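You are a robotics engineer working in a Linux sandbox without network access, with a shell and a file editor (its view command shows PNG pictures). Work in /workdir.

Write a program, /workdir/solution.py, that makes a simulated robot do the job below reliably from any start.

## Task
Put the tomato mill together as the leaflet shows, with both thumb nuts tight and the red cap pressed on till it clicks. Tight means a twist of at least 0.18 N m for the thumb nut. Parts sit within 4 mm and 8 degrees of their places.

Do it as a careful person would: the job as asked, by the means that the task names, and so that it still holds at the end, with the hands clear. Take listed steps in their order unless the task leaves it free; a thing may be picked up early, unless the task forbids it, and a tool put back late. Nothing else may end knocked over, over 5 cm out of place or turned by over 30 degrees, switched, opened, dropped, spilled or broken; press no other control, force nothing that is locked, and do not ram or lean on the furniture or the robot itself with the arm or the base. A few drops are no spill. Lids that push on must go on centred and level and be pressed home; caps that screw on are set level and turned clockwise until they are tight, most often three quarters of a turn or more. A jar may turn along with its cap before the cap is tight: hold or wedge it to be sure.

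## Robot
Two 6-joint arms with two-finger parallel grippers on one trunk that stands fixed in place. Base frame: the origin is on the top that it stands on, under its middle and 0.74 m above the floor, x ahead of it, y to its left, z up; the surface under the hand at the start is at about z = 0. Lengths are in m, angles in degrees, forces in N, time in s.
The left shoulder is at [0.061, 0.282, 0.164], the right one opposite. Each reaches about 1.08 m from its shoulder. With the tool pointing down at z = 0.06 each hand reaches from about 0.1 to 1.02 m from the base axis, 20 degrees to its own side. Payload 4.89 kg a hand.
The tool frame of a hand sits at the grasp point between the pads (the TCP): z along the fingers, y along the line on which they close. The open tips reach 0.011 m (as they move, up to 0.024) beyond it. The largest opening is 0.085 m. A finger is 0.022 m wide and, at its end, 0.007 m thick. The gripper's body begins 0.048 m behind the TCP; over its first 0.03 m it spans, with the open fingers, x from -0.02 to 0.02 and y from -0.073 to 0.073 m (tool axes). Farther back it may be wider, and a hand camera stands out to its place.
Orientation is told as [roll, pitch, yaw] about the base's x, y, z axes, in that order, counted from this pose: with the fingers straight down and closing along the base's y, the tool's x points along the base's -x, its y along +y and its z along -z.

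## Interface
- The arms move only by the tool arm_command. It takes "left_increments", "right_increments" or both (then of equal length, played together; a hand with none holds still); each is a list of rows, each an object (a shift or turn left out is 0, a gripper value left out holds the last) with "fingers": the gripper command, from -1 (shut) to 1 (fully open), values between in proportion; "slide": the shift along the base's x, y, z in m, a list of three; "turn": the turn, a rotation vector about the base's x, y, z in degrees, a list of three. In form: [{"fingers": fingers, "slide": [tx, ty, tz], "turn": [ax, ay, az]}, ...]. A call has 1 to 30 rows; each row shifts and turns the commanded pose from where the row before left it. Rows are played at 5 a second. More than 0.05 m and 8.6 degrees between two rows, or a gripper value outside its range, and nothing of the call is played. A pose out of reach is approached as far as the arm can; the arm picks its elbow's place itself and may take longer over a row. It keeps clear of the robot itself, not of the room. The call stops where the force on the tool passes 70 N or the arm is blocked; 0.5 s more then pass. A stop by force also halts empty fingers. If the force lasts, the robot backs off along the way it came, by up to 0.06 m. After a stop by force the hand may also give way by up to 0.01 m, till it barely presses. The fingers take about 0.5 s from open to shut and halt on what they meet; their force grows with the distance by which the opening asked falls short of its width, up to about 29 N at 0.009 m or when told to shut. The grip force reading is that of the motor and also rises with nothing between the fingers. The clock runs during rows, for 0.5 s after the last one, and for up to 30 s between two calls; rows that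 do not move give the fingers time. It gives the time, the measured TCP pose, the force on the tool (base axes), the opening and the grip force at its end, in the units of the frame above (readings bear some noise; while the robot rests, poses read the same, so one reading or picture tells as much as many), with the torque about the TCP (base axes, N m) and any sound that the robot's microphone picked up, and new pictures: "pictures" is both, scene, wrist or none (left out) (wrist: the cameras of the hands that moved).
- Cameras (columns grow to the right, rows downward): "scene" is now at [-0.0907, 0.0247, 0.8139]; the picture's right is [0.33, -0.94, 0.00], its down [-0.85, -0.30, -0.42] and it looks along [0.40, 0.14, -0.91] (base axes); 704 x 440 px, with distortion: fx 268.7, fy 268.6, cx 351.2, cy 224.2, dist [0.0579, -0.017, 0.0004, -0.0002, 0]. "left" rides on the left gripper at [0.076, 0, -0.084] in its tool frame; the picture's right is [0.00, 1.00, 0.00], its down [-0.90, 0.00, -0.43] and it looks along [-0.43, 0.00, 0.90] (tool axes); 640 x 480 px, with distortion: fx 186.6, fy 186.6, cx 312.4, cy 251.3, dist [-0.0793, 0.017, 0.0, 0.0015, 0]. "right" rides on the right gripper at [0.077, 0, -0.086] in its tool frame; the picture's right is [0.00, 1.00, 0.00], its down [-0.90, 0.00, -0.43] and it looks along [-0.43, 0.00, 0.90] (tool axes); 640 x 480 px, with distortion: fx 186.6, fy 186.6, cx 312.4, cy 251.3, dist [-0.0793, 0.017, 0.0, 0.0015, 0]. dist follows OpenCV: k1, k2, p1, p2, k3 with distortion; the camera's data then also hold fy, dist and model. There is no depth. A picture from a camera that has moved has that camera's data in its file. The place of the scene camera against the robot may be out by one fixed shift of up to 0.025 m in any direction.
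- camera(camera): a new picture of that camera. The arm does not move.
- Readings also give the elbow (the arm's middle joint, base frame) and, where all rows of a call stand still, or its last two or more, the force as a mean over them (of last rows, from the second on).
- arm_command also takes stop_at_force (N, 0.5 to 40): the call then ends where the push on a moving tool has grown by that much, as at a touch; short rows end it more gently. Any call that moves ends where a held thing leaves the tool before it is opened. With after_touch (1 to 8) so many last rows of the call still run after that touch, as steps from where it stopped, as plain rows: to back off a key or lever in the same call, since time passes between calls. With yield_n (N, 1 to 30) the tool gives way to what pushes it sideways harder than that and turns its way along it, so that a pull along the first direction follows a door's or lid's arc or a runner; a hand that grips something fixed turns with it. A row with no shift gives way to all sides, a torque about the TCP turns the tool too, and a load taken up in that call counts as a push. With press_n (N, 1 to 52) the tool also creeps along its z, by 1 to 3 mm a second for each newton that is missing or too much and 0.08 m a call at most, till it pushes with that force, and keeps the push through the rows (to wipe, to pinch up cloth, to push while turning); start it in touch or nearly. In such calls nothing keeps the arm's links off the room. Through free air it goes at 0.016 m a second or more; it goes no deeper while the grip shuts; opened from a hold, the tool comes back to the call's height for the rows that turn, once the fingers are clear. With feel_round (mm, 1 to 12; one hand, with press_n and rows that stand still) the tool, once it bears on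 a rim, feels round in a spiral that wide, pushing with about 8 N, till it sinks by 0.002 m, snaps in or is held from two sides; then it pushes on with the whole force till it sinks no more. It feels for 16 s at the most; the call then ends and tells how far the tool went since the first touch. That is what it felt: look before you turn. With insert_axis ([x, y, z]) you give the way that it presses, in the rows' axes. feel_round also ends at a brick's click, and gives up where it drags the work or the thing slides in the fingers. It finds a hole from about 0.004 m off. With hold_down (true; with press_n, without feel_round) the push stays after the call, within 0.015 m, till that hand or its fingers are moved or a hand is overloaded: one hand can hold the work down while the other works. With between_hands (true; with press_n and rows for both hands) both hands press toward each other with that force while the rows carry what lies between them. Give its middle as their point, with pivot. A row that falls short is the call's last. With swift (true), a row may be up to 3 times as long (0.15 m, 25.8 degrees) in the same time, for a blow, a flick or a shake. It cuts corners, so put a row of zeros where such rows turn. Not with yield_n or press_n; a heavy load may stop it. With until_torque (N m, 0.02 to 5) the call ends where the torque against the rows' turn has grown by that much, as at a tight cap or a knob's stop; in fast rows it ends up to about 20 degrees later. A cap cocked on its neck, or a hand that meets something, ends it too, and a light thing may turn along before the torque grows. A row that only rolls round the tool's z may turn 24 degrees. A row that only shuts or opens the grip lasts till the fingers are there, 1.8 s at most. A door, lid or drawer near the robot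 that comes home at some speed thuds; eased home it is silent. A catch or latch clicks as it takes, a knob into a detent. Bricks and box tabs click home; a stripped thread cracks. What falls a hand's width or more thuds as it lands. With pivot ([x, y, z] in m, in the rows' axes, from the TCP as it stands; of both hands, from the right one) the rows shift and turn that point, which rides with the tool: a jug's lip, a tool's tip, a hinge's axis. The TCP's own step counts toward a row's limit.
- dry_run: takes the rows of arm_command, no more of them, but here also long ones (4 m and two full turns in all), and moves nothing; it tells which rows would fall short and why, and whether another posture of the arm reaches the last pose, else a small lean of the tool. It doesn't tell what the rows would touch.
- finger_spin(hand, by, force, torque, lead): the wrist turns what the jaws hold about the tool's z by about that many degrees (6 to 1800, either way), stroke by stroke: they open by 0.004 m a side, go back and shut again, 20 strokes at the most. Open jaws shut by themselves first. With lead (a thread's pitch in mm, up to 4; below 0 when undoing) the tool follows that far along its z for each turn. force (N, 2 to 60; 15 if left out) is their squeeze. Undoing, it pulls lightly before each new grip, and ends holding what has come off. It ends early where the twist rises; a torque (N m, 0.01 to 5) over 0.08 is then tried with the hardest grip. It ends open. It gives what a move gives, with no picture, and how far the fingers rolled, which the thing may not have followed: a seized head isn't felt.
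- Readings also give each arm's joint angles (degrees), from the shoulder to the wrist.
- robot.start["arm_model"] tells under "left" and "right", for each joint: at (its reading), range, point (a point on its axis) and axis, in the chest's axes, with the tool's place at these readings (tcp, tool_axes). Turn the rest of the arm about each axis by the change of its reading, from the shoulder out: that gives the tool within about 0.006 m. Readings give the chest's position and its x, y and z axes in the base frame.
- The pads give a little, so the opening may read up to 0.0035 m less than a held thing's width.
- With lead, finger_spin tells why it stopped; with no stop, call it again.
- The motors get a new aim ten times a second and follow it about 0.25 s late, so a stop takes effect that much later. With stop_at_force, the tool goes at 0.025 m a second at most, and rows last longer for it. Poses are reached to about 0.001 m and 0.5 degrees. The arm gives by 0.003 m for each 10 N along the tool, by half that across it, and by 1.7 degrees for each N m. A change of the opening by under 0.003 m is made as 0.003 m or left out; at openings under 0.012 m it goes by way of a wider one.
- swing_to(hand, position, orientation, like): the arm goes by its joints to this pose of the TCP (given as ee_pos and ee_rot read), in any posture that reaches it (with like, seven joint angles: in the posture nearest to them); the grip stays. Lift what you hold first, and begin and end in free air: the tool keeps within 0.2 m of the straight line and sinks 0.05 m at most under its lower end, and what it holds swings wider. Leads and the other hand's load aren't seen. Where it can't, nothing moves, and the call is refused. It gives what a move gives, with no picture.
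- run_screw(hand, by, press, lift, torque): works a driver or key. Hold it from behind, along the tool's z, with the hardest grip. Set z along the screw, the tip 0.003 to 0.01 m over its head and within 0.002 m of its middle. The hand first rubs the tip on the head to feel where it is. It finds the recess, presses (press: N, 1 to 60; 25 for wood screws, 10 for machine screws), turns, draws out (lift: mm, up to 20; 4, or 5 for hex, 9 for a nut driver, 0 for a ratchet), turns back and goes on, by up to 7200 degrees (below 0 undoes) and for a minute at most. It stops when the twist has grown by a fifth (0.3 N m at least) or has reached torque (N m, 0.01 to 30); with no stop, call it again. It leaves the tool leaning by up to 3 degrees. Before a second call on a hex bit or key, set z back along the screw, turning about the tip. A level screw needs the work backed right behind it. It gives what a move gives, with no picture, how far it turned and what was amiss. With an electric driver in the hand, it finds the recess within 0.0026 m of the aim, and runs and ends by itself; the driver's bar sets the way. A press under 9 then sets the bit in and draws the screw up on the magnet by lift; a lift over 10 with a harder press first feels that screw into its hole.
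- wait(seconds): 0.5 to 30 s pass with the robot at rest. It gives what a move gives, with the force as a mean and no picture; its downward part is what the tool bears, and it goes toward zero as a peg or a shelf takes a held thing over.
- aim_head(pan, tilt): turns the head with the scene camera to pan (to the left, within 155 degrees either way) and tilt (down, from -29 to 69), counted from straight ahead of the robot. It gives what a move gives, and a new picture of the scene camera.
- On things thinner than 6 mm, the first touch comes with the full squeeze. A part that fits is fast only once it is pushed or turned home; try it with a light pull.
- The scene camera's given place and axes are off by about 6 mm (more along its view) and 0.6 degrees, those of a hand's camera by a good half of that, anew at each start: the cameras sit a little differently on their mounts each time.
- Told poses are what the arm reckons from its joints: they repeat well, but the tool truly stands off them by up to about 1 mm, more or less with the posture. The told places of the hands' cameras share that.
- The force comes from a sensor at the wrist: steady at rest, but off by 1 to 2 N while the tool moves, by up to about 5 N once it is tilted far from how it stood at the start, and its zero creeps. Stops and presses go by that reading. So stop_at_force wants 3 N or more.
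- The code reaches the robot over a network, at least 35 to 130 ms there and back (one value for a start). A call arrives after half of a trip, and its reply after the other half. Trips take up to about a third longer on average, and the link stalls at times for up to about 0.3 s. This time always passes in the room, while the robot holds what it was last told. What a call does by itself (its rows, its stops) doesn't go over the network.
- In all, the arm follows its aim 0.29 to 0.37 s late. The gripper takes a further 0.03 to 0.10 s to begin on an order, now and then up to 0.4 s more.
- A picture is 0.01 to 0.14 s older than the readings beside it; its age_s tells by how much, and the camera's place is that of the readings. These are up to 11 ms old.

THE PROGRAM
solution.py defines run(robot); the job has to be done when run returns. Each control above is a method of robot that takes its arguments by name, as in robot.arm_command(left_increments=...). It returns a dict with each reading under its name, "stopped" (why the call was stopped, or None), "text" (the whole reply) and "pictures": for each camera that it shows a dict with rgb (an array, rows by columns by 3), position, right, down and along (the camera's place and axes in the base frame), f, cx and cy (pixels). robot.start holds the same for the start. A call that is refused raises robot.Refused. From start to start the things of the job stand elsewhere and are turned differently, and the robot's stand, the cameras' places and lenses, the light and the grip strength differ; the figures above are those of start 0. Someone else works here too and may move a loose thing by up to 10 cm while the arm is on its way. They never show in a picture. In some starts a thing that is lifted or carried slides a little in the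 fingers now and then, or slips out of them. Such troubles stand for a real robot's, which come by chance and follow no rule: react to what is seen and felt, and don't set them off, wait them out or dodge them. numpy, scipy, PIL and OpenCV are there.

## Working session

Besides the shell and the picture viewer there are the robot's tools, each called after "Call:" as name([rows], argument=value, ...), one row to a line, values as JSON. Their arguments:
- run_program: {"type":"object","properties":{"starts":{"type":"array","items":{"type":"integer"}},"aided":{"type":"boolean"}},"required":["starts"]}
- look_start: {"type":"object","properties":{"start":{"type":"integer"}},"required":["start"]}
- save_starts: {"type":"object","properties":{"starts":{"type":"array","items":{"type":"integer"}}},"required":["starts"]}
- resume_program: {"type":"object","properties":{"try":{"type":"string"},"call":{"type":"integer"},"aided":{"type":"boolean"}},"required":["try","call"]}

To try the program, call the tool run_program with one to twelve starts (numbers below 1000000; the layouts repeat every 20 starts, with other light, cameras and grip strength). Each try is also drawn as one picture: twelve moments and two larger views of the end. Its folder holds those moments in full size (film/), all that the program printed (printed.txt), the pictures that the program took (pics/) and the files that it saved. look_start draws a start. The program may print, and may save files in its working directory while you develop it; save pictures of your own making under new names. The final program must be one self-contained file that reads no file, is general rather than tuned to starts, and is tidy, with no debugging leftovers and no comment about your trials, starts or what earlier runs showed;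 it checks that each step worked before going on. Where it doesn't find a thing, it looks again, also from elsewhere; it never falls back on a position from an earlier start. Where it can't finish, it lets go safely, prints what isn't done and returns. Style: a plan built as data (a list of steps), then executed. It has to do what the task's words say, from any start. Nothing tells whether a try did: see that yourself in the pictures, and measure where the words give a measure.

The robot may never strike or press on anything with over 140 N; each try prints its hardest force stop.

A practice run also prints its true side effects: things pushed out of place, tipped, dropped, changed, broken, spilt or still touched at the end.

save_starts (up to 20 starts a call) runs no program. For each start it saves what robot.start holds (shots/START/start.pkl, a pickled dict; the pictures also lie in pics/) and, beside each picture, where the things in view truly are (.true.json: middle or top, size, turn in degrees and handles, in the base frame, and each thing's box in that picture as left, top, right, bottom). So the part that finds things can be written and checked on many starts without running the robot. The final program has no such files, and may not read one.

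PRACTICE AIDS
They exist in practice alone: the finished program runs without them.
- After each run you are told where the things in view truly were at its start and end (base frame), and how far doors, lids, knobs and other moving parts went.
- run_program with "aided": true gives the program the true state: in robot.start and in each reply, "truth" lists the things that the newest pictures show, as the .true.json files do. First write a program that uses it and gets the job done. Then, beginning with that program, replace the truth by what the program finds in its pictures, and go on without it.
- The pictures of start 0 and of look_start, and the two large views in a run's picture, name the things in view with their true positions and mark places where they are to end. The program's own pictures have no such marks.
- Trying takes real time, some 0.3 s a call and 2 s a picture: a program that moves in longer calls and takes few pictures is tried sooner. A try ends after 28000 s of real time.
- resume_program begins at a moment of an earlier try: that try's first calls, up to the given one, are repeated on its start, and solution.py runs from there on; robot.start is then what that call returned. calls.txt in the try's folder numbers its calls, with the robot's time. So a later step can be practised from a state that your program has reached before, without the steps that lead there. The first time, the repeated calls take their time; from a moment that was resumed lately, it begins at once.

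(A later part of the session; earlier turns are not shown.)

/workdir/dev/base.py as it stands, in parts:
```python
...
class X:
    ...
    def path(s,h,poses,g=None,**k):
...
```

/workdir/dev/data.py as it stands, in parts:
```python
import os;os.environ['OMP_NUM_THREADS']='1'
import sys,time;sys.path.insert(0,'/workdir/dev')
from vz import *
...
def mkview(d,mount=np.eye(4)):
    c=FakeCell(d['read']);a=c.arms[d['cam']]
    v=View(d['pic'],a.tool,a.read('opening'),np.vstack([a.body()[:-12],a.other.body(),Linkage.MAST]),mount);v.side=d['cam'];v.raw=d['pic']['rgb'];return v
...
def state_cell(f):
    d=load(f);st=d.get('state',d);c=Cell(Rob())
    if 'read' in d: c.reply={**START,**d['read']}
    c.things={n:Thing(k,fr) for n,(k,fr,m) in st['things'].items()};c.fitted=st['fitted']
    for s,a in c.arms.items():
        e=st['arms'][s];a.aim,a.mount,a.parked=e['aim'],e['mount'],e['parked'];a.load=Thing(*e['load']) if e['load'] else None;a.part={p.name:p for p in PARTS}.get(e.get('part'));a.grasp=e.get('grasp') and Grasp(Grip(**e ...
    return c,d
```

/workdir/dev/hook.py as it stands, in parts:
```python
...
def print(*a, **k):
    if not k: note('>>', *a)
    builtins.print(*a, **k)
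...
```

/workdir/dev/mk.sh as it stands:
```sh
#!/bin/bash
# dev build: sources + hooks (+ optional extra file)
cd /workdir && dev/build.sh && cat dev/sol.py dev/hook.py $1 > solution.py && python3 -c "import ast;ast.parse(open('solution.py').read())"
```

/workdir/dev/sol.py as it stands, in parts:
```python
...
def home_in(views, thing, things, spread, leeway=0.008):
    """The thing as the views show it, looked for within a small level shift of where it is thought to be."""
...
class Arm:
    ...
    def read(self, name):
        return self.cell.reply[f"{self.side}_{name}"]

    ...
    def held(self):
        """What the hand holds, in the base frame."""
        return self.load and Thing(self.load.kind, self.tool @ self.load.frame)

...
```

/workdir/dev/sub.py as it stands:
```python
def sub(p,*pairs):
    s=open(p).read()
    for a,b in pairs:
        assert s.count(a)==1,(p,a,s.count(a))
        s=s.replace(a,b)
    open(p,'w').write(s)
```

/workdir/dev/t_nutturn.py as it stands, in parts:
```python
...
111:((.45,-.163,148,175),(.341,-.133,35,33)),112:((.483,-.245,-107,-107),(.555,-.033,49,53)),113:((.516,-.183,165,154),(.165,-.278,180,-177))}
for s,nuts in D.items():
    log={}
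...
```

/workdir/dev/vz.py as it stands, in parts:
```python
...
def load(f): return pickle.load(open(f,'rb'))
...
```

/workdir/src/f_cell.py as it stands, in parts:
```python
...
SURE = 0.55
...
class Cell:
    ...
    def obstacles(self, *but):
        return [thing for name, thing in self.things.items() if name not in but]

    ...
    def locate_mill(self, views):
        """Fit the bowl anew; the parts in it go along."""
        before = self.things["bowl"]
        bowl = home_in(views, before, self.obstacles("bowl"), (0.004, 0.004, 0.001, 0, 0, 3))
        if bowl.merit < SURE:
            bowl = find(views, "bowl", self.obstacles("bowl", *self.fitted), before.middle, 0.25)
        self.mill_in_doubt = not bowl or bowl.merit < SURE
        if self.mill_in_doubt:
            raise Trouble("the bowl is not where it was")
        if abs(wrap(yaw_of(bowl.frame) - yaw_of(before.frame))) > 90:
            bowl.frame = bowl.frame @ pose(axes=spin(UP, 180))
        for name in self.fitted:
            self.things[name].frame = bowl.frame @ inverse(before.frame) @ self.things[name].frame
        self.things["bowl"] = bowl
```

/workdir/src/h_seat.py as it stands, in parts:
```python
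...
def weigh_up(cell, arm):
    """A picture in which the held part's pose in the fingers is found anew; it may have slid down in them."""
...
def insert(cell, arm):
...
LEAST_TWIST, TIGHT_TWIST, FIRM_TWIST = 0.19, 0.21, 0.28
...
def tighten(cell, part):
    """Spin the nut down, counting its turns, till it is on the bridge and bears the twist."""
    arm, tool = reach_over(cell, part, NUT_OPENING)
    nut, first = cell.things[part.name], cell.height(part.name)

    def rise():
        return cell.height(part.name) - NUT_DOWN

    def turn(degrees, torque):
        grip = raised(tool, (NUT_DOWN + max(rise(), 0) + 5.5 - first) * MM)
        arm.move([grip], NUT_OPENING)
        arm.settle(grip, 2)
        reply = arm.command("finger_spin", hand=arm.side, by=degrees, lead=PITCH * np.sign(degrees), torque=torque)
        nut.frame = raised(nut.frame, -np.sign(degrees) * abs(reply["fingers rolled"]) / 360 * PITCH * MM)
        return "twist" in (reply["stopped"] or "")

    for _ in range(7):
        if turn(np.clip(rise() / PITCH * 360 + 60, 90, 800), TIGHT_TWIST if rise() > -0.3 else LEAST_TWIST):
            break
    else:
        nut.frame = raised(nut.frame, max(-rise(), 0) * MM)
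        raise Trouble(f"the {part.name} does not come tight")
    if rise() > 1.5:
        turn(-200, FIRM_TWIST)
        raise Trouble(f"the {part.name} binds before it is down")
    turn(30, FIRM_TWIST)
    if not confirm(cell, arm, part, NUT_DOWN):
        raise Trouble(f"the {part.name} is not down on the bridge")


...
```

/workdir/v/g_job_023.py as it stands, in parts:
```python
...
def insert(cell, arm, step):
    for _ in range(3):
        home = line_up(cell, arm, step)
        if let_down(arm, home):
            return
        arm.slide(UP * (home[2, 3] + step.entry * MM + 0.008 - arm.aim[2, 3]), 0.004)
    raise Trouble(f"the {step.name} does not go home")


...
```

```bash
cd /workdir; cat > /tmp/e.py <<'E'
import sys; sys.path.insert(0,'/workdir/dev')
from sub import sub
sub('src/h_seat.py',
('''    turn(30, FIRM_TWIST)
''','''    for _ in range(3):
        if turn(30, FIRM_TWIST):
            break
'''),
('abs(reply["fingers rolled"])','abs(reply.get("fingers rolled", 0))'))
sub('src/f_cell.py',
('''        before = self.things["bowl"]
        bowl = home_in(views, before, self.obstacles("bowl"), (0.004, 0.004, 0.001, 0, 0, 3))
        if bowl.merit < SURE:
''','''        before = self.things["bowl"]
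        bowl = views and home_in(views, before, self.obstacles("bowl"), (0.004, 0.004, 0.001, 0, 0, 3))
        if bowl and bowl.merit < SURE:
'''))
E
python3 /tmp/e.py; dev/mk.sh
cd dev; cat > t_wu.py <<'E'
from data import *
np.set_printoptions(precision=1,suppress=True,linewidth=200)
for run in ('030_start109','030_start102'):
  for f in sorted(glob.glob(f'/workdir/runs/{run}/s0*.pkl')):
    c,d=state_cell(f);a=c.arms[d['cam']]
    if not a.load: continue
    v=mkview(d,a.mount);v.load=a.held;a.look=lambda:v;b=a.held;t0=time.time()
    weigh_up(c,a);print(run[-3:],f[-8:-4],b.kind,(a.held.middle-b.middle)*1000,'%.2f %.1fs'%(v.load.merit,time.time()-t0))
E
python3 t_wu.py
```

```text
109 0054 sieve [0.1 1.3 0. ] 0.68 0.2s
109 0057 sieve [-0.8 -0.5  0.2] 0.77 0.2s
109 0074 paddle [-1.5  1.4 -4.9] 0.60 0.2s
109 0077 paddle [-2.3  0.1 -6.3] 0.52 0.2s
109 0146 paddle [-1.4 -0.5 -5.7] 0.61 0.2s
109 0149 paddle [-1.6  0.6 -5.8] 0.62 0.2s
109 0245 paddle [-0.7  0.3  0.8] 0.67 0.2s
109 0248 paddle [0.  0.6 0.1] 0.57 0.2s
109 0264 spring [-0.2  0.9 -0.5] 0.65 0.1s
109 0267 spring [ 0.2  0.8 -0.2] 0.58 0.1s
109 0284 bridge [-1.4  0.8 -4.2] 0.72 0.1s
109 0287 bridge [-0.2  0.3 -4. ] 0.73 0.2s
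109 0392 bridge [-0.4  0.5 -3.8] 0.78 0.1s
109 0395 bridge [-0.1  0.2 -3.1] 0.76 0.1s
109 0503 bridge [-0.8  0.4 -2.8] 0.76 0.1s
109 0506 bridge [-0.4 -0.2 -2.5] 0.77 0.1s
109 0523 nut [-0.7  0.6 -0. ] 0.54 0.1s
109 0526 nut [0.1 0.1 0.2] 0.52 0.1s
109 0560 nut [-0.3  0.7  0.3] 0.63 0.1s
109 0563 nut [ 0.4  1.2 -3.5] 0.53 0.1s
109 0648 crank [ 0.3 -1.4  1.9] 0.58 0.2s
109 0651 crank [-0.1 -0.3  1. ] 0.69 0.2s
109 0670 cap [ 0.  -0.8 -0. ] 0.65 0.1s
109 0673 cap [ 0.1 -0.5 -0.1] 0.46 0.1s
102 0044 sieve [-0.7 -0.1  0.2] 0.84 0.1s
102 0047 sieve [-0.1  0.3  0.4] 0.90 0.2s
102 0064 paddle [-0.5 -0.7  0.5] 0.64 0.2s
102 0067 paddle [-0.3 -0.2 -0.3] 0.69 0.2s
102 0082 spring [-0.6 -0.6 -0.3] 0.70 0.1s
102 0085 spring [ 0.2 -0.5  0.2] 0.68 0.1s
102 0102 bridge [-0.9  0.6 -2.8] 0.79 0.1s
102 0105 bridge [-0.4  0.7 -3.3] 0.78 0.1s
102 0172 bridge [-0.3  0.8 -2.8] 0.79 0.1s
102 0175 bridge [ 0.  -0.1 -2.4] 0.78 0.1s
102 0190 nut [-0.5 -0.9  0.2] 0.56 0.1s
102 0193 nut [0.2 0.1 0.2] 0.55 0.1s
102 0250 nut [-0.5 -0.8  0.1] 0.57 0.1s
102 0253 nut [ 0.  -0.3  0.2] 0.53 0.1s
102 0292 crank [-0.6  0.2 -0.2] 0.54 0.2s
102 0295 crank [ 0.7 -0.9  2.2] 0.65 0.2s
102 0318 cap [-0.2  0.1 -0.5] 0.49 0.1s
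102 0321 cap [ 0.2  0.2 -0.3] 0.48 0.1s
```

Call:
run_program(starts=[114,115,116,117,118,119,120,121,122,123,124,125], aided=false)

```text
start 114: the program ran to its end; ended at 906 s after 304 calls; force stops 0; side effects: none; picture: runs/031_start114/film.png
truly, at the start (base frame, m): sieve plate middle [0.117, 0.212, 0.01], turned -90.0 degrees; mill paddle middle [0.37, 0.246, 0.059], turned -78.0 degrees; coil spring middle [0.413, 0.099, 0.016], turned -61.0 degrees; mill bridge middle [0.369, -0.188, 0.016], turned -18.0 degrees; mill crank middle [0.094, -0.274, 0.023], turned 73.0 degrees; thumb nut middle [0.384, -0.329, 0.008], turned -163.0 degrees; thumb nut middle [0.315, -0.28, 0.008], turned 76.0 degrees; crank cap middle [0.252, 0.314, 0.009], turned 52.0 degrees; leaflet middle [0.606, 0.025, 0.133], turned -88.0 degrees; paddle holder middle [0.37, 0.246, 0.014], turned -78.0 degrees; mill bowl middle [0.29, 0.0, 0.077], turned -90.0 degrees
truly, at the end (base frame, m): sieve plate middle [0.289, -0.001, 0.08], turned -119.0 degrees; mill paddle middle [0.289, -0.001, 0.12], turned -90.0 degrees; coil spring middle [0.289, -0.001, 0.113], turned 164.0 degrees; mill bridge middle [0.289, -0.001, 0.134], turned 90.0 degrees; mill crank middle [0.289, -0.036, 0.164], turned -90.0 degrees; thumb nut middle [0.29, 0.101, 0.146], turned -117.0 degrees; thumb nut middle [0.289, -0.103, 0.146], turned 73.0 degrees; crank cap middle [0.289, -0.001, 0.164], turned 82.0 degrees
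Trouble in 'put the second thumb nut on its stud': the second nut is not where it was.
The tomato mill is put together.

start 115: the program ran to its end; ended at 835 s after 261 calls; force stops 0; side effects: none; picture: runs/031_start115/film.png
truly, at the start (base frame, m): sieve plate middle [0.068, 0.179, 0.01], turned 52.0 degrees; mill paddle middle [0.418, 0.165, 0.052], turned 81.0 degrees; coil spring middle [0.306, 0.31, 0.016], turned -111.0 degrees; mill bridge middle [0.388, -0.265, 0.016], turned -15.0 degrees; mill crank middle [0.302, -0.422, 0.023], turned -134.0 degrees; thumb nut middle [0.416, -0.019, 0.008], turned -74.0 degrees; thumb nut middle [0.219, -0.24, 0.008], turned -9.0 degrees; crank cap middle [0.222, 0.152, 0.009], turned 124.0 degrees; leaflet middle [0.604, 0.069, 0.133], turned -89.0 degrees; paddle holder middle [0.368, 0.175, 0.014], turned -98.0 degrees; bridge holder middle [0.388, -0.265, 0.006], turned -105.0 degrees; mill bowl middle [0.29, -0.05, 0.077], turned -90.0 degrees
truly, at the end (base frame, m): sieve plate middle [0.289, -0.049, 0.08], turned 67.0 degrees; mill paddle middle [0.289, -0.049, 0.12], turned -89.0 degrees; coil spring middle [0.288, -0.049, 0.113], turned -154.0 degrees; mill bridge middle [0.289, -0.05, 0.134], turned -90.0 degrees; mill crank middle [0.289, -0.084, 0.164], turned -89.0 degrees; thumb nut middle [0.289, 0.053, 0.146], turned -31.0 degrees; thumb nut middle [0.29, -0.151, 0.146], turned -21.0 degrees; crank cap middle [0.289, -0.049, 0.164], turned 154.0 degrees
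The tomato mill is put together.

start 116: the program ran to its end; ended at 869 s after 306 calls; force stops 0; side effects: none; picture: runs/031_start116/film.png
truly, at the start (base frame, m): sieve plate middle [0.192, 0.381, 0.01], turned -93.0 degrees; mill paddle middle [0.457, 0.292, 0.044], turned 162.0 degrees; coil spring middle [0.148, 0.193, 0.016], turned -131.0 degrees; mill bridge middle [0.319, -0.077, 0.016], turned -14.0 degrees; mill crank middle [0.217, -0.298, 0.023], turned -99.0 degrees; thumb nut middle [0.433, -0.214, 0.008], turned 91.0 degrees; thumb nut middle [0.265, -0.195, 0.008], turned 168.0 degrees; crank cap middle [0.337, 0.458, 0.009], turned 43.0 degrees; paddle holder middle [0.387, 0.298, 0.014], turned -130.0 degrees; leaflet middle [0.64, 0.058, 0.133], turned -90.0 degrees; mill bowl middle [0.34, 0.1, 0.077], turned -90.0 degrees; bridge holder middle [0.319, -0.077, 0.006], turned -104.0 degrees
truly, at the end (base frame, m): sieve plate middle [0.34, 0.099, 0.08], turned 157.0 degrees; mill paddle middle [0.34, 0.099, 0.12], turned -90.0 degrees; coil spring middle [0.34, 0.099, 0.113], turned -161.0 degrees; mill bridge middle [0.339, 0.1, 0.134], turned 90.0 degrees; mill crank middle [0.34, 0.064, 0.164], turned -89.0 degrees; thumb nut middle [0.34, 0.201, 0.146], turned 114.0 degrees; thumb nut middle [0.34, -0.003, 0.146], turned -178.0 degrees; crank cap middle [0.34, 0.099, 0.164], turned 14.0 degrees
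Trouble in 'put the crank on the shaft': it slipped out of the fingers.
The tomato mill is put together.

start 117: the program ran to its end; ended at 1131 s after 431 calls; force stops 0; side effects: none; picture: runs/031_start117/film.png
truly, at the start (base frame, m): sieve plate middle [0.339, 0.241, 0.01], turned 62.0 degrees; mill paddle middle [0.542, 0.318, 0.044], turned -85.0 degrees; coil spring middle [0.244, 0.404, 0.016], turned -104.0 degrees; mill bridge middle [0.399, -0.229, 0.016], turned -32.0 degrees; mill crank middle [0.487, -0.068, 0.023], turned 120.0 degrees; thumb nut middle [0.124, -0.079, 0.008], turned -113.0 degrees; thumb nut middle [0.184, -0.284, 0.008], turned -138.0 degrees; crank cap middle [0.464, 0.422, 0.009], turned -131.0 degrees; leaflet middle [0.679, -0.007, 0.133], turned -94.0 degrees; mill bowl middle [0.34, 0.0, 0.077], turned -90.0 degrees; paddle holder middle [0.484, 0.196, 0.014], turned -77.0 degrees; bridge holder middle [0.399, -0.229, 0.006], turned -122.0 degrees
truly, at the end (base frame, m): sieve plate middle [0.34, 0.0, 0.08], turned 22.0 degrees; mill paddle middle [0.34, 0.0, 0.12], turned -90.0 degrees; coil spring middle [0.339, 0.0, 0.113], turned -179.0 degrees; mill bridge middle [0.339, 0.0, 0.134], turned 90.0 degrees; mill crank middle [0.34, -0.035, 0.164], turned -90.0 degrees; thumb nut middle [0.34, -0.102, 0.146], turned 171.0 degrees; thumb nut middle [0.339, 0.102, 0.146], turned 67.0 degrees; crank cap middle [0.34, 0.0, 0.164], turned -123.0 degrees
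Trouble in 'put the second thumb nut on its stud': it slipped out of the fingers.
Trouble in 'put the cap on the shaft': it slipped out of the fingers.
The tomato mill is put together.

start 118: the program ran to its end; ended at 837 s after 317 calls; force stops 0; side effects: none; picture: runs/031_start118/film.png
truly, at the start (base frame, m): sieve plate middle [0.23, 0.223, 0.01], turned 15.0 degrees; mill paddle middle [0.477, 0.316, 0.044], turned 173.0 degrees; coil spring middle [0.339, 0.334, 0.016], turned -69.0 degrees; mill bridge middle [0.344, -0.188, 0.016], turned 12.0 degrees; mill crank middle [0.274, -0.347, 0.023], turned 100.0 degrees; thumb nut middle [0.157, -0.249, 0.008], turned -1.0 degrees; thumb nut middle [0.356, -0.283, 0.008], turned 131.0 degrees; crank cap middle [0.492, 0.114, 0.009], turned -5.0 degrees; leaflet middle [0.664, -0.11, 0.133], turned -77.0 degrees; paddle holder middle [0.435, 0.205, 0.014], turned -90.0 degrees; bridge holder middle [0.344, -0.188, 0.006], turned -78.0 degrees; mill bowl middle [0.34, 0.0, 0.077], turned -90.0 degrees
truly, at the end (base frame, m): sieve plate middle [0.34, -0.002, 0.08], turned -15.0 degrees; mill paddle middle [0.34, -0.001, 0.12], turned -91.0 degrees; coil spring middle [0.339, -0.001, 0.113], turned -129.0 degrees; mill bridge middle [0.34, -0.001, 0.134], turned -90.0 degrees; mill crank middle [0.339, -0.036, 0.164], turned -91.0 degrees; thumb nut middle [0.339, -0.102, 0.146], turned 3.0 degrees; thumb nut middle [0.34, 0.102, 0.146], turned 145.0 degrees; crank cap middle [0.34, -0.001, 0.164], turned 10.0 degrees
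The tomato mill is put together.

start 119: the program ran to its end; ended at 848 s after 269 calls; force stops 0; side effects: none; picture: runs/031_start119/film.png
truly, at the start (base frame, m): sieve plate middle [0.18, 0.208, 0.01], turned -102.0 degrees; mill paddle middle [0.381, 0.172, 0.051], turned 145.0 degrees; coil spring middle [0.114, 0.074, 0.016], turned 10.0 degrees; mill bridge middle [0.365, -0.235, 0.016], turned 2.0 degrees; mill crank middle [0.204, -0.479, 0.023], turned 37.0 degrees; thumb nut middle [0.132, -0.199, 0.008], turned 145.0 degrees; thumb nut middle [0.069, -0.276, 0.008], turned -17.0 degrees; crank cap middle [0.378, 0.3, 0.009], turned -21.0 degrees; leaflet middle [0.605, 0.04, 0.133], turned -89.0 degrees; mill bowl middle [0.24, -0.05, 0.077], turned -90.0 degrees
truly, at the end (base frame, m): sieve plate middle [0.239, -0.05, 0.08], turned -127.0 degrees; mill paddle middle [0.24, -0.05, 0.12], turned -91.0 degrees; coil spring middle [0.24, -0.05, 0.113], turned 55.0 degrees; mill bridge middle [0.239, -0.05, 0.134], turned -90.0 degrees; mill crank middle [0.239, -0.085, 0.164], turned -91.0 degrees; thumb nut middle [0.24, -0.152, 0.146], turned 143.0 degrees; thumb nut middle [0.239, 0.052, 0.146], turned 11.0 degrees; crank cap middle [0.24, -0.05, 0.164], turned -109.0 degrees
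The tomato mill is put together.

start 120: the program ran to its end; ended at 815 s after 263 calls; force stops 0; side effects: none; picture: runs/031_start120/film.png
truly, at the start (base frame, m): sieve plate middle [0.117, 0.209, 0.01], turned 178.0 degrees; mill paddle middle [0.369, 0.238, 0.059], turned -82.0 degrees; coil spring middle [0.233, 0.428, 0.016], turned -149.0 degrees; mill bridge middle [0.192, -0.157, 0.016], turned -14.0 degrees; mill crank middle [0.243, -0.306, 0.023], turned 23.0 degrees; thumb nut middle [0.381, -0.189, 0.008], turned -105.0 degrees; thumb nut middle [0.388, -0.343, 0.008], turned 178.0 degrees; crank cap middle [0.587, 0.223, 0.009], turned -54.0 degrees; leaflet middle [0.587, -0.029, 0.133], turned -87.0 degrees; paddle holder middle [0.369, 0.238, 0.014], turned -82.0 degrees; mill bowl middle [0.29, 0.05, 0.077], turned -90.0 degrees
truly, at the end (base frame, m): sieve plate middle [0.29, 0.049, 0.08], turned 148.0 degrees; mill paddle middle [0.29, 0.049, 0.12], turned -90.0 degrees; coil spring middle [0.29, 0.049, 0.113], turned 150.0 degrees; mill bridge middle [0.289, 0.05, 0.134], turned 90.0 degrees; mill crank middle [0.29, 0.014, 0.164], turned -90.0 degrees; thumb nut middle [0.289, -0.052, 0.146], turned -92.0 degrees; thumb nut middle [0.291, 0.152, 0.146], turned -124.0 degrees; crank cap middle [0.29, 0.049, 0.164], turned -24.0 degrees
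The tomato mill is put together.

start 121: the program ran to its end; ended at 817 s after 288 calls; force stops 0; side effects: none; picture: runs/031_start121/film.png
truly, at the start (base frame, m): sieve plate middle [0.247, 0.406, 0.01], turned 25.0 degrees; mill paddle middle [0.497, 0.349, 0.044], turned 106.0 degrees; coil spring middle [0.204, 0.14, 0.016], turned 150.0 degrees; mill bridge middle [0.348, -0.13, 0.016], turned 4.0 degrees; mill crank middle [0.561, 0.075, 0.023], turned -114.0 degrees; thumb nut middle [0.329, -0.26, 0.008], turned 114.0 degrees; thumb nut middle [0.562, -0.046, 0.008], turned -57.0 degrees; crank cap middle [0.311, 0.223, 0.009], turned 117.0 degrees; mill bowl middle [0.34, 0.05, 0.077], turned -90.0 degrees; bridge holder middle [0.348, -0.13, 0.006], turned -86.0 degrees; paddle holder middle [0.473, 0.254, 0.014], turned -77.0 degrees; leaflet middle [0.71, 0.036, 0.133], turned -90.0 degrees
truly, at the end (base frame, m): sieve plate middle [0.339, 0.05, 0.08], turned -175.0 degrees; mill paddle middle [0.339, 0.05, 0.12], turned -91.0 degrees; coil spring middle [0.339, 0.051, 0.113], turned 165.0 degrees; mill bridge middle [0.34, 0.05, 0.134], turned 90.0 degrees; mill crank middle [0.338, 0.015, 0.164], turned -91.0 degrees; thumb nut middle [0.34, 0.152, 0.146], turned 147.0 degrees; thumb nut middle [0.339, -0.052, 0.146], turned -80.0 degrees; crank cap middle [0.339, 0.05, 0.164], turned 146.0 degrees
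Trouble in 'lay the bridge over the shaft and the studs': no hand can take the bridge.
Trouble in 'lay the bridge over the shaft and the studs': the fingers met something at the bridge.
Trouble in 'lay the bridge over the shaft and the studs': the fingers met something at the bridge.
The tomato mill is put together.

start 122: the program ran to its end; ended at 1235 s after 432 calls; force stops 0; side effects: none; picture: runs/031_start122/film.png
truly, at the start (base frame, m): sieve plate middle [0.293, 0.354, 0.01], turned 119.0 degrees; mill paddle middle [0.463, 0.356, 0.044], turned -55.0 degrees; coil spring middle [0.198, 0.109, 0.016], turned 151.0 degrees; mill bridge middle [0.299, -0.191, 0.016], turned -15.0 degrees; mill crank middle [0.52, -0.388, 0.023], turned -131.0 degrees; thumb nut middle [0.438, -0.267, 0.008], turned 69.0 degrees; thumb nut middle [0.239, -0.357, 0.008], turned -157.0 degrees; crank cap middle [0.484, 0.106, 0.009], turned 77.0 degrees; leaflet middle [0.642, -0.058, 0.133], turned -85.0 degrees; mill bowl middle [0.34, 0.0, 0.077], turned -90.0 degrees; paddle holder middle [0.435, 0.205, 0.014], turned -90.0 degrees
truly, at the end (base frame, m): sieve plate middle [0.34, -0.001, 0.08], turned 67.0 degrees; mill paddle middle [0.34, 0.0, 0.12], turned -89.0 degrees; coil spring middle [0.339, -0.001, 0.113], turned 150.0 degrees; mill bridge middle [0.34, -0.001, 0.134], turned -90.0 degrees; mill crank middle [0.34, -0.036, 0.164], turned -89.0 degrees; thumb nut middle [0.34, 0.101, 0.146], turned -30.0 degrees; thumb nut middle [0.339, -0.103, 0.146], turned -160.0 degrees; crank cap middle [0.34, 0.0, 0.164], turned -12.0 degrees
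Trouble in 'put the second thumb nut on its stud': it slipped out of the fingers.
Trouble in 'put the second thumb nut on its stud': it slipped out of the fingers.
Trouble in 'put the second thumb nut on its stud': it slipped out of the fingers.
The tomato mill is put together.

start 123: the program ran to its end; ended at 800 s after 269 calls; force stops 0; side effects: none; picture: runs/031_start123/film.png
truly, at the start (base frame, m): sieve plate middle [0.177, 0.287, 0.01], turned 2.0 degrees; mill paddle middle [0.391, 0.154, 0.044], turned 9.0 degrees; coil spring middle [0.231, 0.426, 0.016], turned -137.0 degrees; mill bridge middle [0.192, -0.126, 0.016], turned -12.0 degrees; mill crank middle [0.242, -0.257, 0.023], turned -84.0 degrees; thumb nut middle [0.35, -0.241, 0.008], turned -124.0 degrees; thumb nut middle [0.109, -0.232, 0.008], turned 64.0 degrees; crank cap middle [0.358, 0.372, 0.009], turned 112.0 degrees; leaflet middle [0.579, -0.021, 0.133], turned -87.0 degrees; mill bowl middle [0.24, 0.05, 0.077], turned -90.0 degrees
truly, at the end (base frame, m): sieve plate middle [0.24, 0.05, 0.08], turned -8.0 degrees; mill paddle middle [0.24, 0.05, 0.12], turned -90.0 degrees; coil spring middle [0.24, 0.05, 0.113], turned 149.0 degrees; mill bridge middle [0.24, 0.051, 0.134], turned 90.0 degrees; mill crank middle [0.24, 0.015, 0.164], turned -90.0 degrees; thumb nut middle [0.24, 0.152, 0.146], turned -112.0 degrees; thumb nut middle [0.239, -0.052, 0.146], turned 63.0 degrees; crank cap middle [0.24, 0.05, 0.164], turned 98.0 degrees
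The tomato mill is put together.

start 124: the program ran to its end; ended at 819 s after 254 calls; force stops 0; side effects: none; picture: runs/031_start124/film.png
truly, at the start (base frame, m): sieve plate middle [0.221, 0.403, 0.01], turned -153.0 degrees; mill paddle middle [0.411, 0.4, 0.044], turned -84.0 degrees; coil spring middle [0.437, 0.177, 0.016], turned 134.0 degrees; mill bridge middle [0.24, -0.175, 0.016], turned 14.0 degrees; mill crank middle [0.504, -0.375, 0.023], turned 88.0 degrees; thumb nut middle [0.299, -0.305, 0.008], turned 132.0 degrees; thumb nut middle [0.07, -0.169, 0.008], turned -93.0 degrees; crank cap middle [0.511, 0.253, 0.009], turned -77.0 degrees; leaflet middle [0.613, -0.027, 0.133], turned -77.0 degrees; paddle holder middle [0.385, 0.255, 0.014], turned -90.0 degrees; mill bowl middle [0.29, 0.05, 0.077], turned -90.0 degrees; bridge holder middle [0.24, -0.175, 0.006], turned -76.0 degrees
truly, at the end (base frame, m): sieve plate middle [0.289, 0.05, 0.08], turned 114.0 degrees; mill paddle middle [0.29, 0.05, 0.12], turned -90.0 degrees; coil spring middle [0.289, 0.05, 0.113], turned 180.0 degrees; mill bridge middle [0.289, 0.051, 0.134], turned 90.0 degrees; mill crank middle [0.289, 0.015, 0.164], turned -90.0 degrees; thumb nut middle [0.29, -0.052, 0.146], turned 142.0 degrees; thumb nut middle [0.289, 0.152, 0.146], turned -69.0 degrees; crank cap middle [0.29, 0.05, 0.164], turned -167.0 degrees
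The tomato mill is put together.

start 125: the program ran to its end; ended at 819 s after 295 calls; force stops 0; side effects: none; picture: runs/031_start125/film.png
truly, at the start (base frame, m): sieve plate middle [0.22, 0.354, 0.01], turned 114.0 degrees; mill paddle middle [0.492, 0.418, 0.044], turned 10.0 degrees; coil spring middle [0.328, 0.385, 0.016], turned 77.0 degrees; mill bridge middle [0.37, -0.085, 0.016], turned 0.0 degrees; mill crank middle [0.333, -0.185, 0.023], turned -70.0 degrees; thumb nut middle [0.225, -0.161, 0.008], turned 150.0 degrees; thumb nut middle [0.514, -0.167, 0.008], turned -70.0 degrees; crank cap middle [0.566, 0.255, 0.009], turned -152.0 degrees; mill bowl middle [0.34, 0.1, 0.077], turned -90.0 degrees; bridge holder middle [0.37, -0.085, 0.006], turned -90.0 degrees; paddle holder middle [0.435, 0.305, 0.014], turned -90.0 degrees; leaflet middle [0.703, 0.12, 0.133], turned -89.0 degrees
truly, at the end (base frame, m): sieve plate middle [0.34, 0.1, 0.08], turned 128.0 degrees; mill paddle middle [0.34, 0.1, 0.12], turned -90.0 degrees; coil spring middle [0.34, 0.1, 0.113], turned 62.0 degrees; mill bridge middle [0.34, 0.1, 0.134], turned 89.0 degrees; mill crank middle [0.339, 0.065, 0.164], turned -90.0 degrees; thumb nut middle [0.339, -0.002, 0.146], turned 149.0 degrees; thumb nut middle [0.34, 0.202, 0.146], turned -38.0 degrees; crank cap middle [0.34, 0.1, 0.164], turned -104.0 degrees
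The tomato mill is put together.
```

```bash
cd /workdir; for r in runs/031_*; do echo "$(basename $r) snap=$(grep -c snap $r/trace.txt) $(grep 'fingers rolled' $r/trace.txt | sed -E 's/.*rolled: ([0-9]+).*(twist).*/\1!/; s/.*rolled: ([0-9]+).*/\1/' | tr '\n' ' ') sinks: $(grep -o -E 'sink [a-z ]+ short' $r/trace.txt | uniq -c | awk '$1>1{printf "%s x%s ", $3,$1}')"; done; grep -n -E "bridge" runs/031_start121/trace.txt | cut -c1-170 | sed -n 2,40p
```

```text
031_start114 snap=1 800 800 555! 8! 800 800 555! 0!  sinks: spring x2 bridge x2 
031_start115 snap=1 800 800 563! 30 30 30 800 800 584! 30 30 30  sinks: 
031_start116 snap=1 800 800 531! 9! 800 800 580! 0!  sinks: 
031_start117 snap=1 800 800 560! 7! 800 800 560! 8!  sinks: bridge x14 
031_start118 snap=1 800 800 565! 9! 800 800 566! 9!  sinks: bridge x9 crank x7 
031_start119 snap=1 800 800 588! 30 30 0! 800 800 576! 30 30 30  sinks: bridge x2 
031_start120 snap=1 800 800 563! 8! 800 800 540! 17!  sinks: bridge x2 
031_start121 snap=1 800 800 569! 1! 800 800 554! 10!  sinks: 
031_start122 snap=1 800 800 569! 30 30 30 800 800 556! 8!  sinks: spring x3 
031_start123 snap=1 800 800 586! 30 30 0! 800 800 530! 9!  sinks: 
031_start124 snap=1 800 800 584! 8! 800 800 567! 8!  sinks: 
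031_start125 snap=1 800 800 564! 0! 800 800 556! 8!  sinks: spring x4 cap x7 
29:>> Trouble in 'lay the bridge over the shaft and the studs': no hand can take the bridge.
30:[101] search bridge [ 346.68 -130.37   11.44] yaw 3.85 tilt 0.0 m0.76
31:[101] grasp bridge left (22, 0, 4) turn 0 lean 0 cost 4.3 slant -0 depth 7.0
32:[104] recheck bridge [ 346.9  -130.37   12.1 ] yaw 3.86 tilt 0.0 m0.84
34:>> Trouble in 'lay the bridge over the shaft and the studs': the fingers met something at the bridge.
35:[114] search bridge [ 346.64 -130.11   12.56] yaw 3.91 tilt 0.0 m0.76
36:[114] grasp bridge right (22, 0, 4) turn 0 lean 0 cost 5.7 slant -0 depth 7.0
37:[122] recheck bridge [ 346.97 -130.21   12.1 ] yaw 4.29 tilt 0.0 m0.83
39:>> Trouble in 'lay the bridge over the shaft and the studs': the fingers met something at the bridge.
40:[132] search bridge [ 346.93 -129.91   13.8 ] yaw 4.30 tilt 0.0 m0.76
41:[132] grasp bridge right (-22, 0, 4) turn 0 lean 9 cost 5.5 slant 9 depth 5.7
42:[135] recheck bridge [ 347.18 -130.04   12.25] yaw 4.33 tilt 0.0 m0.83
43:[140] picked bridge opening 26.1 t=298 held [ 18.57  -0.08 -25.3 ] yaw -0.26 tilt 9.1
49:[149] sink bridge short 1.1 off [0.49 0.07] F [-0.2, -0.2, -0.9]
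51:[153] on_seat bridge True views 1 [ -0.14   0.31 130.  ] yaw -0.11 tilt 2.0 m0.73 bowl m0.87 t=316
103:[285] on_seat bridge True views 3 [ -0.56   0.85 130.  ] yaw -0.21 tilt 2.4 m0.67 bowl m0.88 t=802
```

```bash
cd /workdir; for s in 117 122; do echo == $s; grep -E "second nut|fallen\? nut|Trouble| cap" runs/031_start$s/trace.txt | grep -v survey | cut -c1-135; done
```

```text
== 117
[230] grasp second nut left (0, 0, 10.5) turn 285 lean 0 cost 1.5 slant -0 depth 6.0
[238] recheck second nut [ 184.13 -283.27    0.  ] yaw 0.00 tilt 0.0 m0.52
[242] picked second nut opening 23.7 t=607 held [ -0.09  -0.04 -28.5 ] yaw 74.90 tilt 0.2
>> Trouble in 'put the second thumb nut on its stud': it slipped out of the fingers.
[258] fallen? nut at [ 238.38 -180.19   12.  ] views 3 -> [ 239.11 -182.13   16.31] yaw -27.69 tilt 179.6 m0.62
[258] search second nut [ 239.11 -182.13   16.31] yaw -27.69 tilt 179.6 m0.62
[258] grasp second nut left (0, 0, 10.5) turn 0 lean -144 cost 18.8 slant 36 depth 1.6 FALLEN
[261] recheck second nut [ 238.02 -182.42   16.31] yaw -27.69 tilt 179.6 m0.47
[266] picked second nut opening 24.9 t=658 held [  0.68   0.05 -13.13] yaw 0.71 tilt 143.5
[270] set_down second nut [ 198.26 -199.07   14.72] yaw -29.94 tilt 90.1 tool tilt 53
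[282] fallen? nut at [ 190.38 -192.19   12.  ] views 3 -> [ 198.41 -197.2    11.81] yaw 148.97 tilt 88.2 m0.43
[282] search second nut [ 198.41 -197.2    11.81] yaw 148.97 tilt 88.2 m0.43
[282] grasp second nut left (0, 0, 10.5) turn 180 lean -72 cost 5.3 slant 16 depth 6.0 FALLEN
[285] recheck second nut [ 197.98 -196.57   11.81] yaw 148.97 tilt 88.2 m0.36
[290] picked second nut opening 23.1 t=712 held [ 15.23  -0.05 -21.56] yaw 179.63 tilt 72.1
[294] set_down second nut [ 199.34 -202.87    2.92] yaw 150.16 tilt 18.0 tool tilt 54
[306] fallen? nut at [ 196.38 -201.19   12.  ] views 3 -> [ 199.38 -202.39    0.  ] yaw 0.00 tilt 0.0 m0.67
[306] search second nut [ 199.38 -202.39    0.  ] yaw 0.00 tilt 0.0 m0.67
[306] grasp second nut left (0, 0, 10.5) turn 300 lean 0 cost 0.0 slant -0 depth 6.0
[309] recheck second nut [ 199.59 -202.32    0.  ] yaw 0.00 tilt 0.0 m0.63
[314] picked second nut opening 24.9 t=766 held [ -0.18   0.   -28.4 ] yaw 59.80 tilt 0.1
[324] sink second nut short 0.4 off [-0.36  0.07] F [-0.1, 0.7, 1.0]
[328] on_seat second nut True views 1 [-101.86   -0.36  144.  ] yaw 0.00 tilt 0.0 m0.60 bowl m0.90 t=784
[346] on_seat second nut True views 1 [-101.96   -1.46  138.  ] yaw 0.00 tilt 0.0 m0.76 bowl m0.89 t=970
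[367] grasp cap left (0, 0, 8) turn 15 lean 0 cost 0.0 slant -0 depth 5.5
[370] recheck cap [464.  422.6   0. ] yaw 0.00 tilt 0.0 m0.75
[374] picked cap opening 21.6 t=1020 held [  0.08   0.   -26.9 ] yaw -15.00 tilt 0.1
>> Trouble in 'put the cap on the shaft': it slipped out of the fingers.
[389] fallen? cap at [512.01 289.19  12.  ] views 3 -> [512.57 289.94   0.  ] yaw 0.00 tilt 0.0 m0.75
[389] search cap [512.57 289.94   0.  ] yaw 0.00 tilt 0.0 m0.75
[389] grasp cap left (0, 0, 8) turn 0 lean 0 cost 0.0 slant -0 depth 5.5
[392] recheck cap [512.79 289.76   0.  ] yaw 0.00 tilt 0.0 m0.78
[397] picked cap opening 21.6 t=1069 held [ -0.12   0.01 -26.6 ] yaw -0.10 tilt 0.2
[406] sink cap short -0.2 off [-0.72  0.04] F [-0.7, 0.3, 1.5]
[410] on_seat cap True views 1 [  0.33   1.22 156.  ] yaw 0.00 tilt 0.0 m0.74 bowl m0.91 t=1086
[422] on_seat cap True views 1 [  0.28   0.38 156.  ] yaw -0.00 tilt 0.0 m0.65 bowl m0.92 t=1104
[428] on_seat second nut True views 3 [-102.37    0.06  138.  ] yaw -0.00 tilt 0.0 m0.58 bowl m0.89 t=1116
[428] on_seat cap True views 3 [  0.71   0.73 156.  ] yaw -0.00 tilt 0.0 m0.67 bowl m0.89 t=1116
== 122
[168] grasp second nut left (0, 0, 10.5) turn 315 lean 0 cost 0.0 slant -0 depth 6.0
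[171] recheck second nut [ 437.76 -267.93    0.  ] yaw 0.00 tilt 0.0 m0.76
>> Trouble in 'put the second thumb nut on its stud': it slipped out of the fingers.
[189] fallen? nut at [ 396.72 -274.49   12.  ] views 3 -> [ 398.57 -277.26   15.85] yaw -155.10 tilt 178.8 m0.60
[189] search second nut [ 398.57 -277.26   15.85] yaw -155.10 tilt 178.8 m0.60
[189] grasp second nut left (0, 0, 10.5) turn 105 lean -153 cost 19.9 slant 26 depth 1.4 FALLEN
[192] recheck second nut [ 398.62 -276.4    15.85] yaw -155.10 tilt 178.8 m0.49
[196] picked second nut opening 24.8 t=552 held [ -1.     0.03 -13.35] yaw -104.40 tilt 153.1
[200] set_down second nut [199.84 158.08  15.25] yaw -89.99 tilt 90.0 tool tilt 63
[212] fallen? nut at [207.72 160.51  12.  ] views 3 -> [208.94 159.37   0.  ] yaw 0.00 tilt 0.0 m0.67
[212] search second nut [208.94 159.37   0.  ] yaw 0.00 tilt 0.0 m0.67
[212] grasp second nut left (0, 0, 10.5) turn 330 lean 0 cost 0.0 slant -0 depth 6.0
[215] recheck second nut [208.76 159.51   0.  ] yaw 0.00 tilt 0.0 m0.62
[219] picked second nut opening 23.2 t=612 held [ -0.09  -0.02 -28.2 ] yaw 29.80 tilt 0.3
>> Trouble in 'put the second thumb nut on its stud': it slipped out of the fingers.
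[234] fallen? nut at [249.72 187.51  12.  ] views 3 -> [248.85 188.95  16.39] yaw -68.42 tilt 178.6 m0.58
[234] search second nut [248.85 188.95  16.39] yaw -68.42 tilt 178.6 m0.58
[234] grasp second nut left (0, 0, 10.5) turn 150 lean -144 cost 19.2 slant 35 depth 1.1 FALLEN
[238] recheck second nut [249.58 189.99  16.39] yaw -68.42 tilt 178.6 m0.41
[243] picked second nut opening 24.8 t=664 held [  0.65   0.   -14.33] yaw -150.08 tilt 144.0
>> Trouble in 'put the second thumb nut on its stud': it slipped out of the fingers.
[258] fallen? nut at [297.72 247.51  12.  ] views 3 -> [300.79 239.17  10.41] yaw 100.57 tilt 78.5 m0.31
[264] fallen? nut at [627.72 166.51  12.  ] views 3 -> [615.83 152.79  31.98] yaw 57.19 tilt 110.2 m0.07
[277] fallen? nut at [696.72 601.51  28.  ] views 2 -> [744.76 615.84  35.77] yaw 115.36 tilt 131.6 m0.02
[283] fallen? nut at [552.72 166.51  28.  ] views 3 -> [590.41 169.52   5.43] yaw -80.85 tilt 47.7 m0.15
[307] fallen? nut at [594.72 607.51  28.  ] views 3 -> [577.26 646.61   9.53] yaw 140.00 tilt 70.0 m0.02
[309] fallen? nut at [699.72 334.51  28.  ] views 1 -> [655.16 339.69   2.39] yaw 80.87 tilt 18.9 m0.05
[309] search second nut [300.79 239.17  10.41] yaw 100.57 tilt 78.5 m0.31
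[309] grasp second nut left (0, 0, 10.5) turn 195 lean -72 cost 5.5 slant 6 depth 2.0 FALLEN
[312] recheck second nut [301.51 240.42  10.41] yaw 100.57 tilt 78.5 m0.29
[316] picked second nut opening 23.9 t=860 held [ 15.85  -0.04 -26.37] yaw 164.88 tilt 71.9
[320] set_down second nut [280.31 239.71   4.05] yaw 149.98 tilt 18.0 tool tilt 54
[332] fallen? nut at [282.72 238.51  12.  ] views 3 -> [284.35 239.     0.  ] yaw 0.00 tilt 0.0 m0.63
[332] search second nut [284.35 239.     0.  ] yaw 0.00 tilt 0.0 m0.63
[332] grasp second nut left (0, 0, 10.5) turn 345 lean 0 cost 0.0 slant -0 depth 6.0
[335] recheck second nut [283.64 239.09   0.  ] yaw 0.00 tilt 0.0 m0.76
[339] picked second nut opening 24.8 t=913 held [  0.47   0.   -28.4 ] yaw 14.90 tilt 0.2
[346] sink second nut short 0.4 off [-0.19  0.06] F [0.0, 0.5, 0.4]
[350] on_seat second nut True views 1 [-102.17   -0.3   144.  ] yaw 0.00 tilt 0.0 m0.53 bowl m0.87 t=926
[367] on_seat second nut True views 1 [-101.95    0.75  138.  ] yaw -0.00 tilt 0.0 m0.75 bowl m0.84 t=1108
[392] grasp cap right (0, 0, 8) turn 90 lean 0 cost 0.3 slant -0 depth 5.5
[395] recheck cap [483.5  106.47   0.  ] yaw 0.00 tilt 0.0 m0.77
[400] picked cap opening 21.6 t=1174 held [  0.27   0.03 -26.6 ] yaw -89.70 tilt 0.2
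[407] sink cap short -0.1 off [0.24 0.1 ] F [0.1, 0.3, 0.4]
[411] on_seat cap True views 1 [ -0.55   0.36 156.  ] yaw 0.00 tilt 0.0 m0.75 bowl m0.89 t=1190
[423] on_seat cap True views 1 [ -0.06  -0.32 156.  ] yaw -0.00 tilt 0.0 m0.69 bowl m0.90 t=1207
[429] on_seat second nut True views 3 [-101.74   -0.47  138.  ] yaw -0.00 tilt 0.0 m0.57 bowl m0.89 t=1220
[429] on_seat cap True views 3 [ -0.4    0.01 156.  ] yaw -0.00 tilt 0.0 m0.68 bowl m0.89 t=1220
```

```bash
cd /workdir; python3 - <<'E'
s=open('dev/t_nutturn.py').read()
a,b=s.index('D={'),s.index('for s,nuts')
s=s[:a]+'''D={114:((.384,-.329,-163,-117),(.315,-.28,76,73)),115:((.416,-.019,-74,-31),(.219,-.24,-9,-21)),116:((.433,-.214,91,114),(.265,-.195,168,-178)),
117:((.124,-.079,-113,171),(.184,-.284,-138,67)),118:((.157,-.249,-1,3),(.356,-.283,131,145)),119:((.132,-.199,145,143),(.069,-.276,-17,11)),
120:((.381,-.189,-105,-92),(.388,-.343,178,-124)),121:((.329,-.26,114,147),(.562,-.046,-57,-80)),122:((.438,-.267,69,-30),(.239,-.357,-157,-160)),
123:((.35,-.241,-124,-112),(.109,-.232,64,63)),124:((.299,-.305,132,142),(.07,-.169,-93,-69)),125:((.225,-.161,150,149),(.514,-.167,-70,-38))}
'''+s[b:].replace('030_','031_')
exec(s)
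E
awk '$1>=104 && $1<=108 || $1>=122 && $1<=126' runs/031_start121/log.txt | cut -c1-200; for s in 117 118; do grep -E "sink (bridge|crank)|let_down" runs/031_start$s/trace.txt | grep -v -E "let_down True" | sed -E 's/\[[0-9]+\] sink //; s/ F.*//' | tr '\n' ';' | cut -c1-900; echo; done
```

```text
114 first placed  106 end   73 turned 2193 ['800', '800', '555!', '8!'] 
114 second placed  -88 end -117 turned 2189 ['800', '800', '555!', '0!'] moved
115 first placed   -9 end  -21 turned 2172 ['800', '800', '563!', '30', '30', '30'] 
115 second placed    5 end  -21 turned 2186 ['800', '800', '584!', '30', '30', '30'] moved
116 first placed  199 end -178 turned 2177 ['800', '800', '531!', '9!'] 
116 second placed  136 end  114 turned 2182 ['800', '800', '580!', '0!'] 
117 first placed -172 end  171 turned 2177 ['800', '800', '560!', '7!'] 
117 second placed -108 end   67 turned 1985 ['800', '800', '560!', '8!'] moved
118 first placed   29 end    3 turned 2186 ['800', '800', '565!', '9!'] 
118 second placed  160 end  145 turned 2175 ['800', '800', '566!', '9!'] 
119 first placed  160 end  143 turned 2177 ['800', '800', '588!', '30', '30', '0!'] 
119 second placed   13 end   11 turned 2162 ['800', '800', '576!', '30', '30', '30'] 
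120 first placed  -75 end  -92 turned 2177 ['800', '800', '563!', '8!'] 
120 second placed  253 end -124 turned 2177 ['800', '800', '540!', '17!'] 
121 first placed  -57 end  -80 turned 2183 ['800', '800', '569!', '1!'] 
121 second placed  158 end  147 turned 2172 ['800', '800', '554!', '10!'] 
122 first placed -143 end -160 turned 2177 ['800', '800', '569!', '30', '30', '30'] 
122 second placed   52 end  -30 turned 2242 ['800', '800', '556!', '8!'] moved
123 first placed   79 end   63 turned 2176 ['800', '800', '586!', '30', '30', '0!'] 
123 second placed  -94 end -112 turned 2178 ['800', '800', '530!', '9!'] 
124 first placed  147 end  142 turned 2165 ['800', '800', '584!', '8!'] 
124 second placed  -48 end  -69 turned 2181 ['800', '800', '567!', '8!'] 
125 first placed  165 end  149 turned 2176 ['800', '800', '564!', '0!'] 
125 second placed  -25 end  -38 turned 2173 ['800', '800', '556!', '8!'] 
105 222.7 l 1 d [0. 0. 0.] [ 0.   0.  -0.5] at [ 368.4 -128.8   79.9] [0.2, -0.1, 3.7] F [0.0, -0.1, 0.4] M [0.0, 0.01, 0.0] op 46.5 {}
106 224.3 l 10 d [  0.45  -0.09 -46.99] [0. 0. 0.] at [ 368.7 -129.4   66.2] [0.4, -0.1, 3.7] F [0.2, -0.4, 0.3] M [0.01, 0.03, -0.01] op 46.5 {'stop_at_force': 5}
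107 225.4 l 1 d [0. 0. 0.] [0. 0. 0.] at [ 368.5 -130.3   65.5] [0.8, 0.0, 3.7] F [2.0, -7.5, -3.0] M [0.31, 0.1, 0.0] op 57.8 {}
108 227.7 l 8 d [  0.    0.  158.8] [0. 0. 0.] at [ 367.8 -128.4  225.5] [0.4, -0.1, 3.7] F [0.3, -0.1, -0.1] M [0.01, 0.05, -0.02] op 58.4 {}
123 268.9 r 1 d [1. 0. 0.] [0. 0. 0.] at [ 369.  -129.3   80.3] [0.2, 0.2, 4.1] F [0.0, 0.2, 0.1] M [-0.02, 0.0, 0.01] op 45.9 {}
124 270.9 r 10 d [ -0.09   0.73 -47.39] [0. 0. 0.] at [ 369.6 -128.8   58.5] [0.2, 0.3, 4.0] F [0.6, -0.7, 0.3] M [0.08, 0.05, -0.02] op 45.9 {'stop_at_force': 5}
125 271.9 r 1 d [0. 0. 0.] [0. 0. 0.] at [ 369.7 -128.8   58.4] [0.2, 0.3, 4.0] F [0.0, -0.6, 0.0] M [0.08, -0.01, 0.0] op 58.1 {}
126 274.3 r 9 d [  0.    0.  166.5] [0. 0. 0.] at [ 368.8 -129.2  225.1] [0.3, 0.2, 4.0] F [0.2, 0.0, -0.1] M [0.0, 0.03, 0.0] op 58.1 {}
bridge short 12.9 off [0.04 0.68];bridge short 12.7 off [-0.96  0.18];bridge short 12.6 off [0.04 0.48];bridge short 12.7 off [-0.06  0.38];bridge short 12.7 off [0.74 0.58];bridge short 12.8 off [-0.86  0.18];bridge short 12.7 off [-0.66  0.68];bridge short 12.8 off [-0.76  0.68];bridge short 12.5 off [-0.26  0.78];bridge short 12.6 off [-0.66  0.98];bridge short 12.4 off [-0.96  0.28];bridge short 12.6 off [-0.86  1.08];bridge short 12.5 off [1.04 1.18];[181] let_down;bridge short -0.2 off [-0.1  -0.21];crank short 0.0 off [ 0.29 -0.5 ];

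bridge short 12.8 off [ 0.12 -0.48];bridge short 12.7 off [-0.78 -0.18];bridge short 12.8 off [-0.68 -0.28];bridge short 12.8 off [-0.68 -0.08];bridge short 12.8 off [ 0.62 -0.38];bridge short 12.8 off [-0.68 -0.18];bridge short 12.4 off [-0.28 -0.58];bridge short 12.6 off [ 0.52 -0.48];bridge short 0.2 off [0.42 0.52];crank short 2.6 off [ 0.78 -0.8 ];crank short 2.8 off [-0.32 -0.4 ];crank short 2.9 off [ 0.78 -0.3 ];crank short 2.9 off [ 0.68 -0.4 ];crank short 2.8 off [ 0.68 -0.7 ];crank short 2.7 off [ 0.08 -0.6 ];crank short 2.4 off [ 0.08 -1.  ];
```

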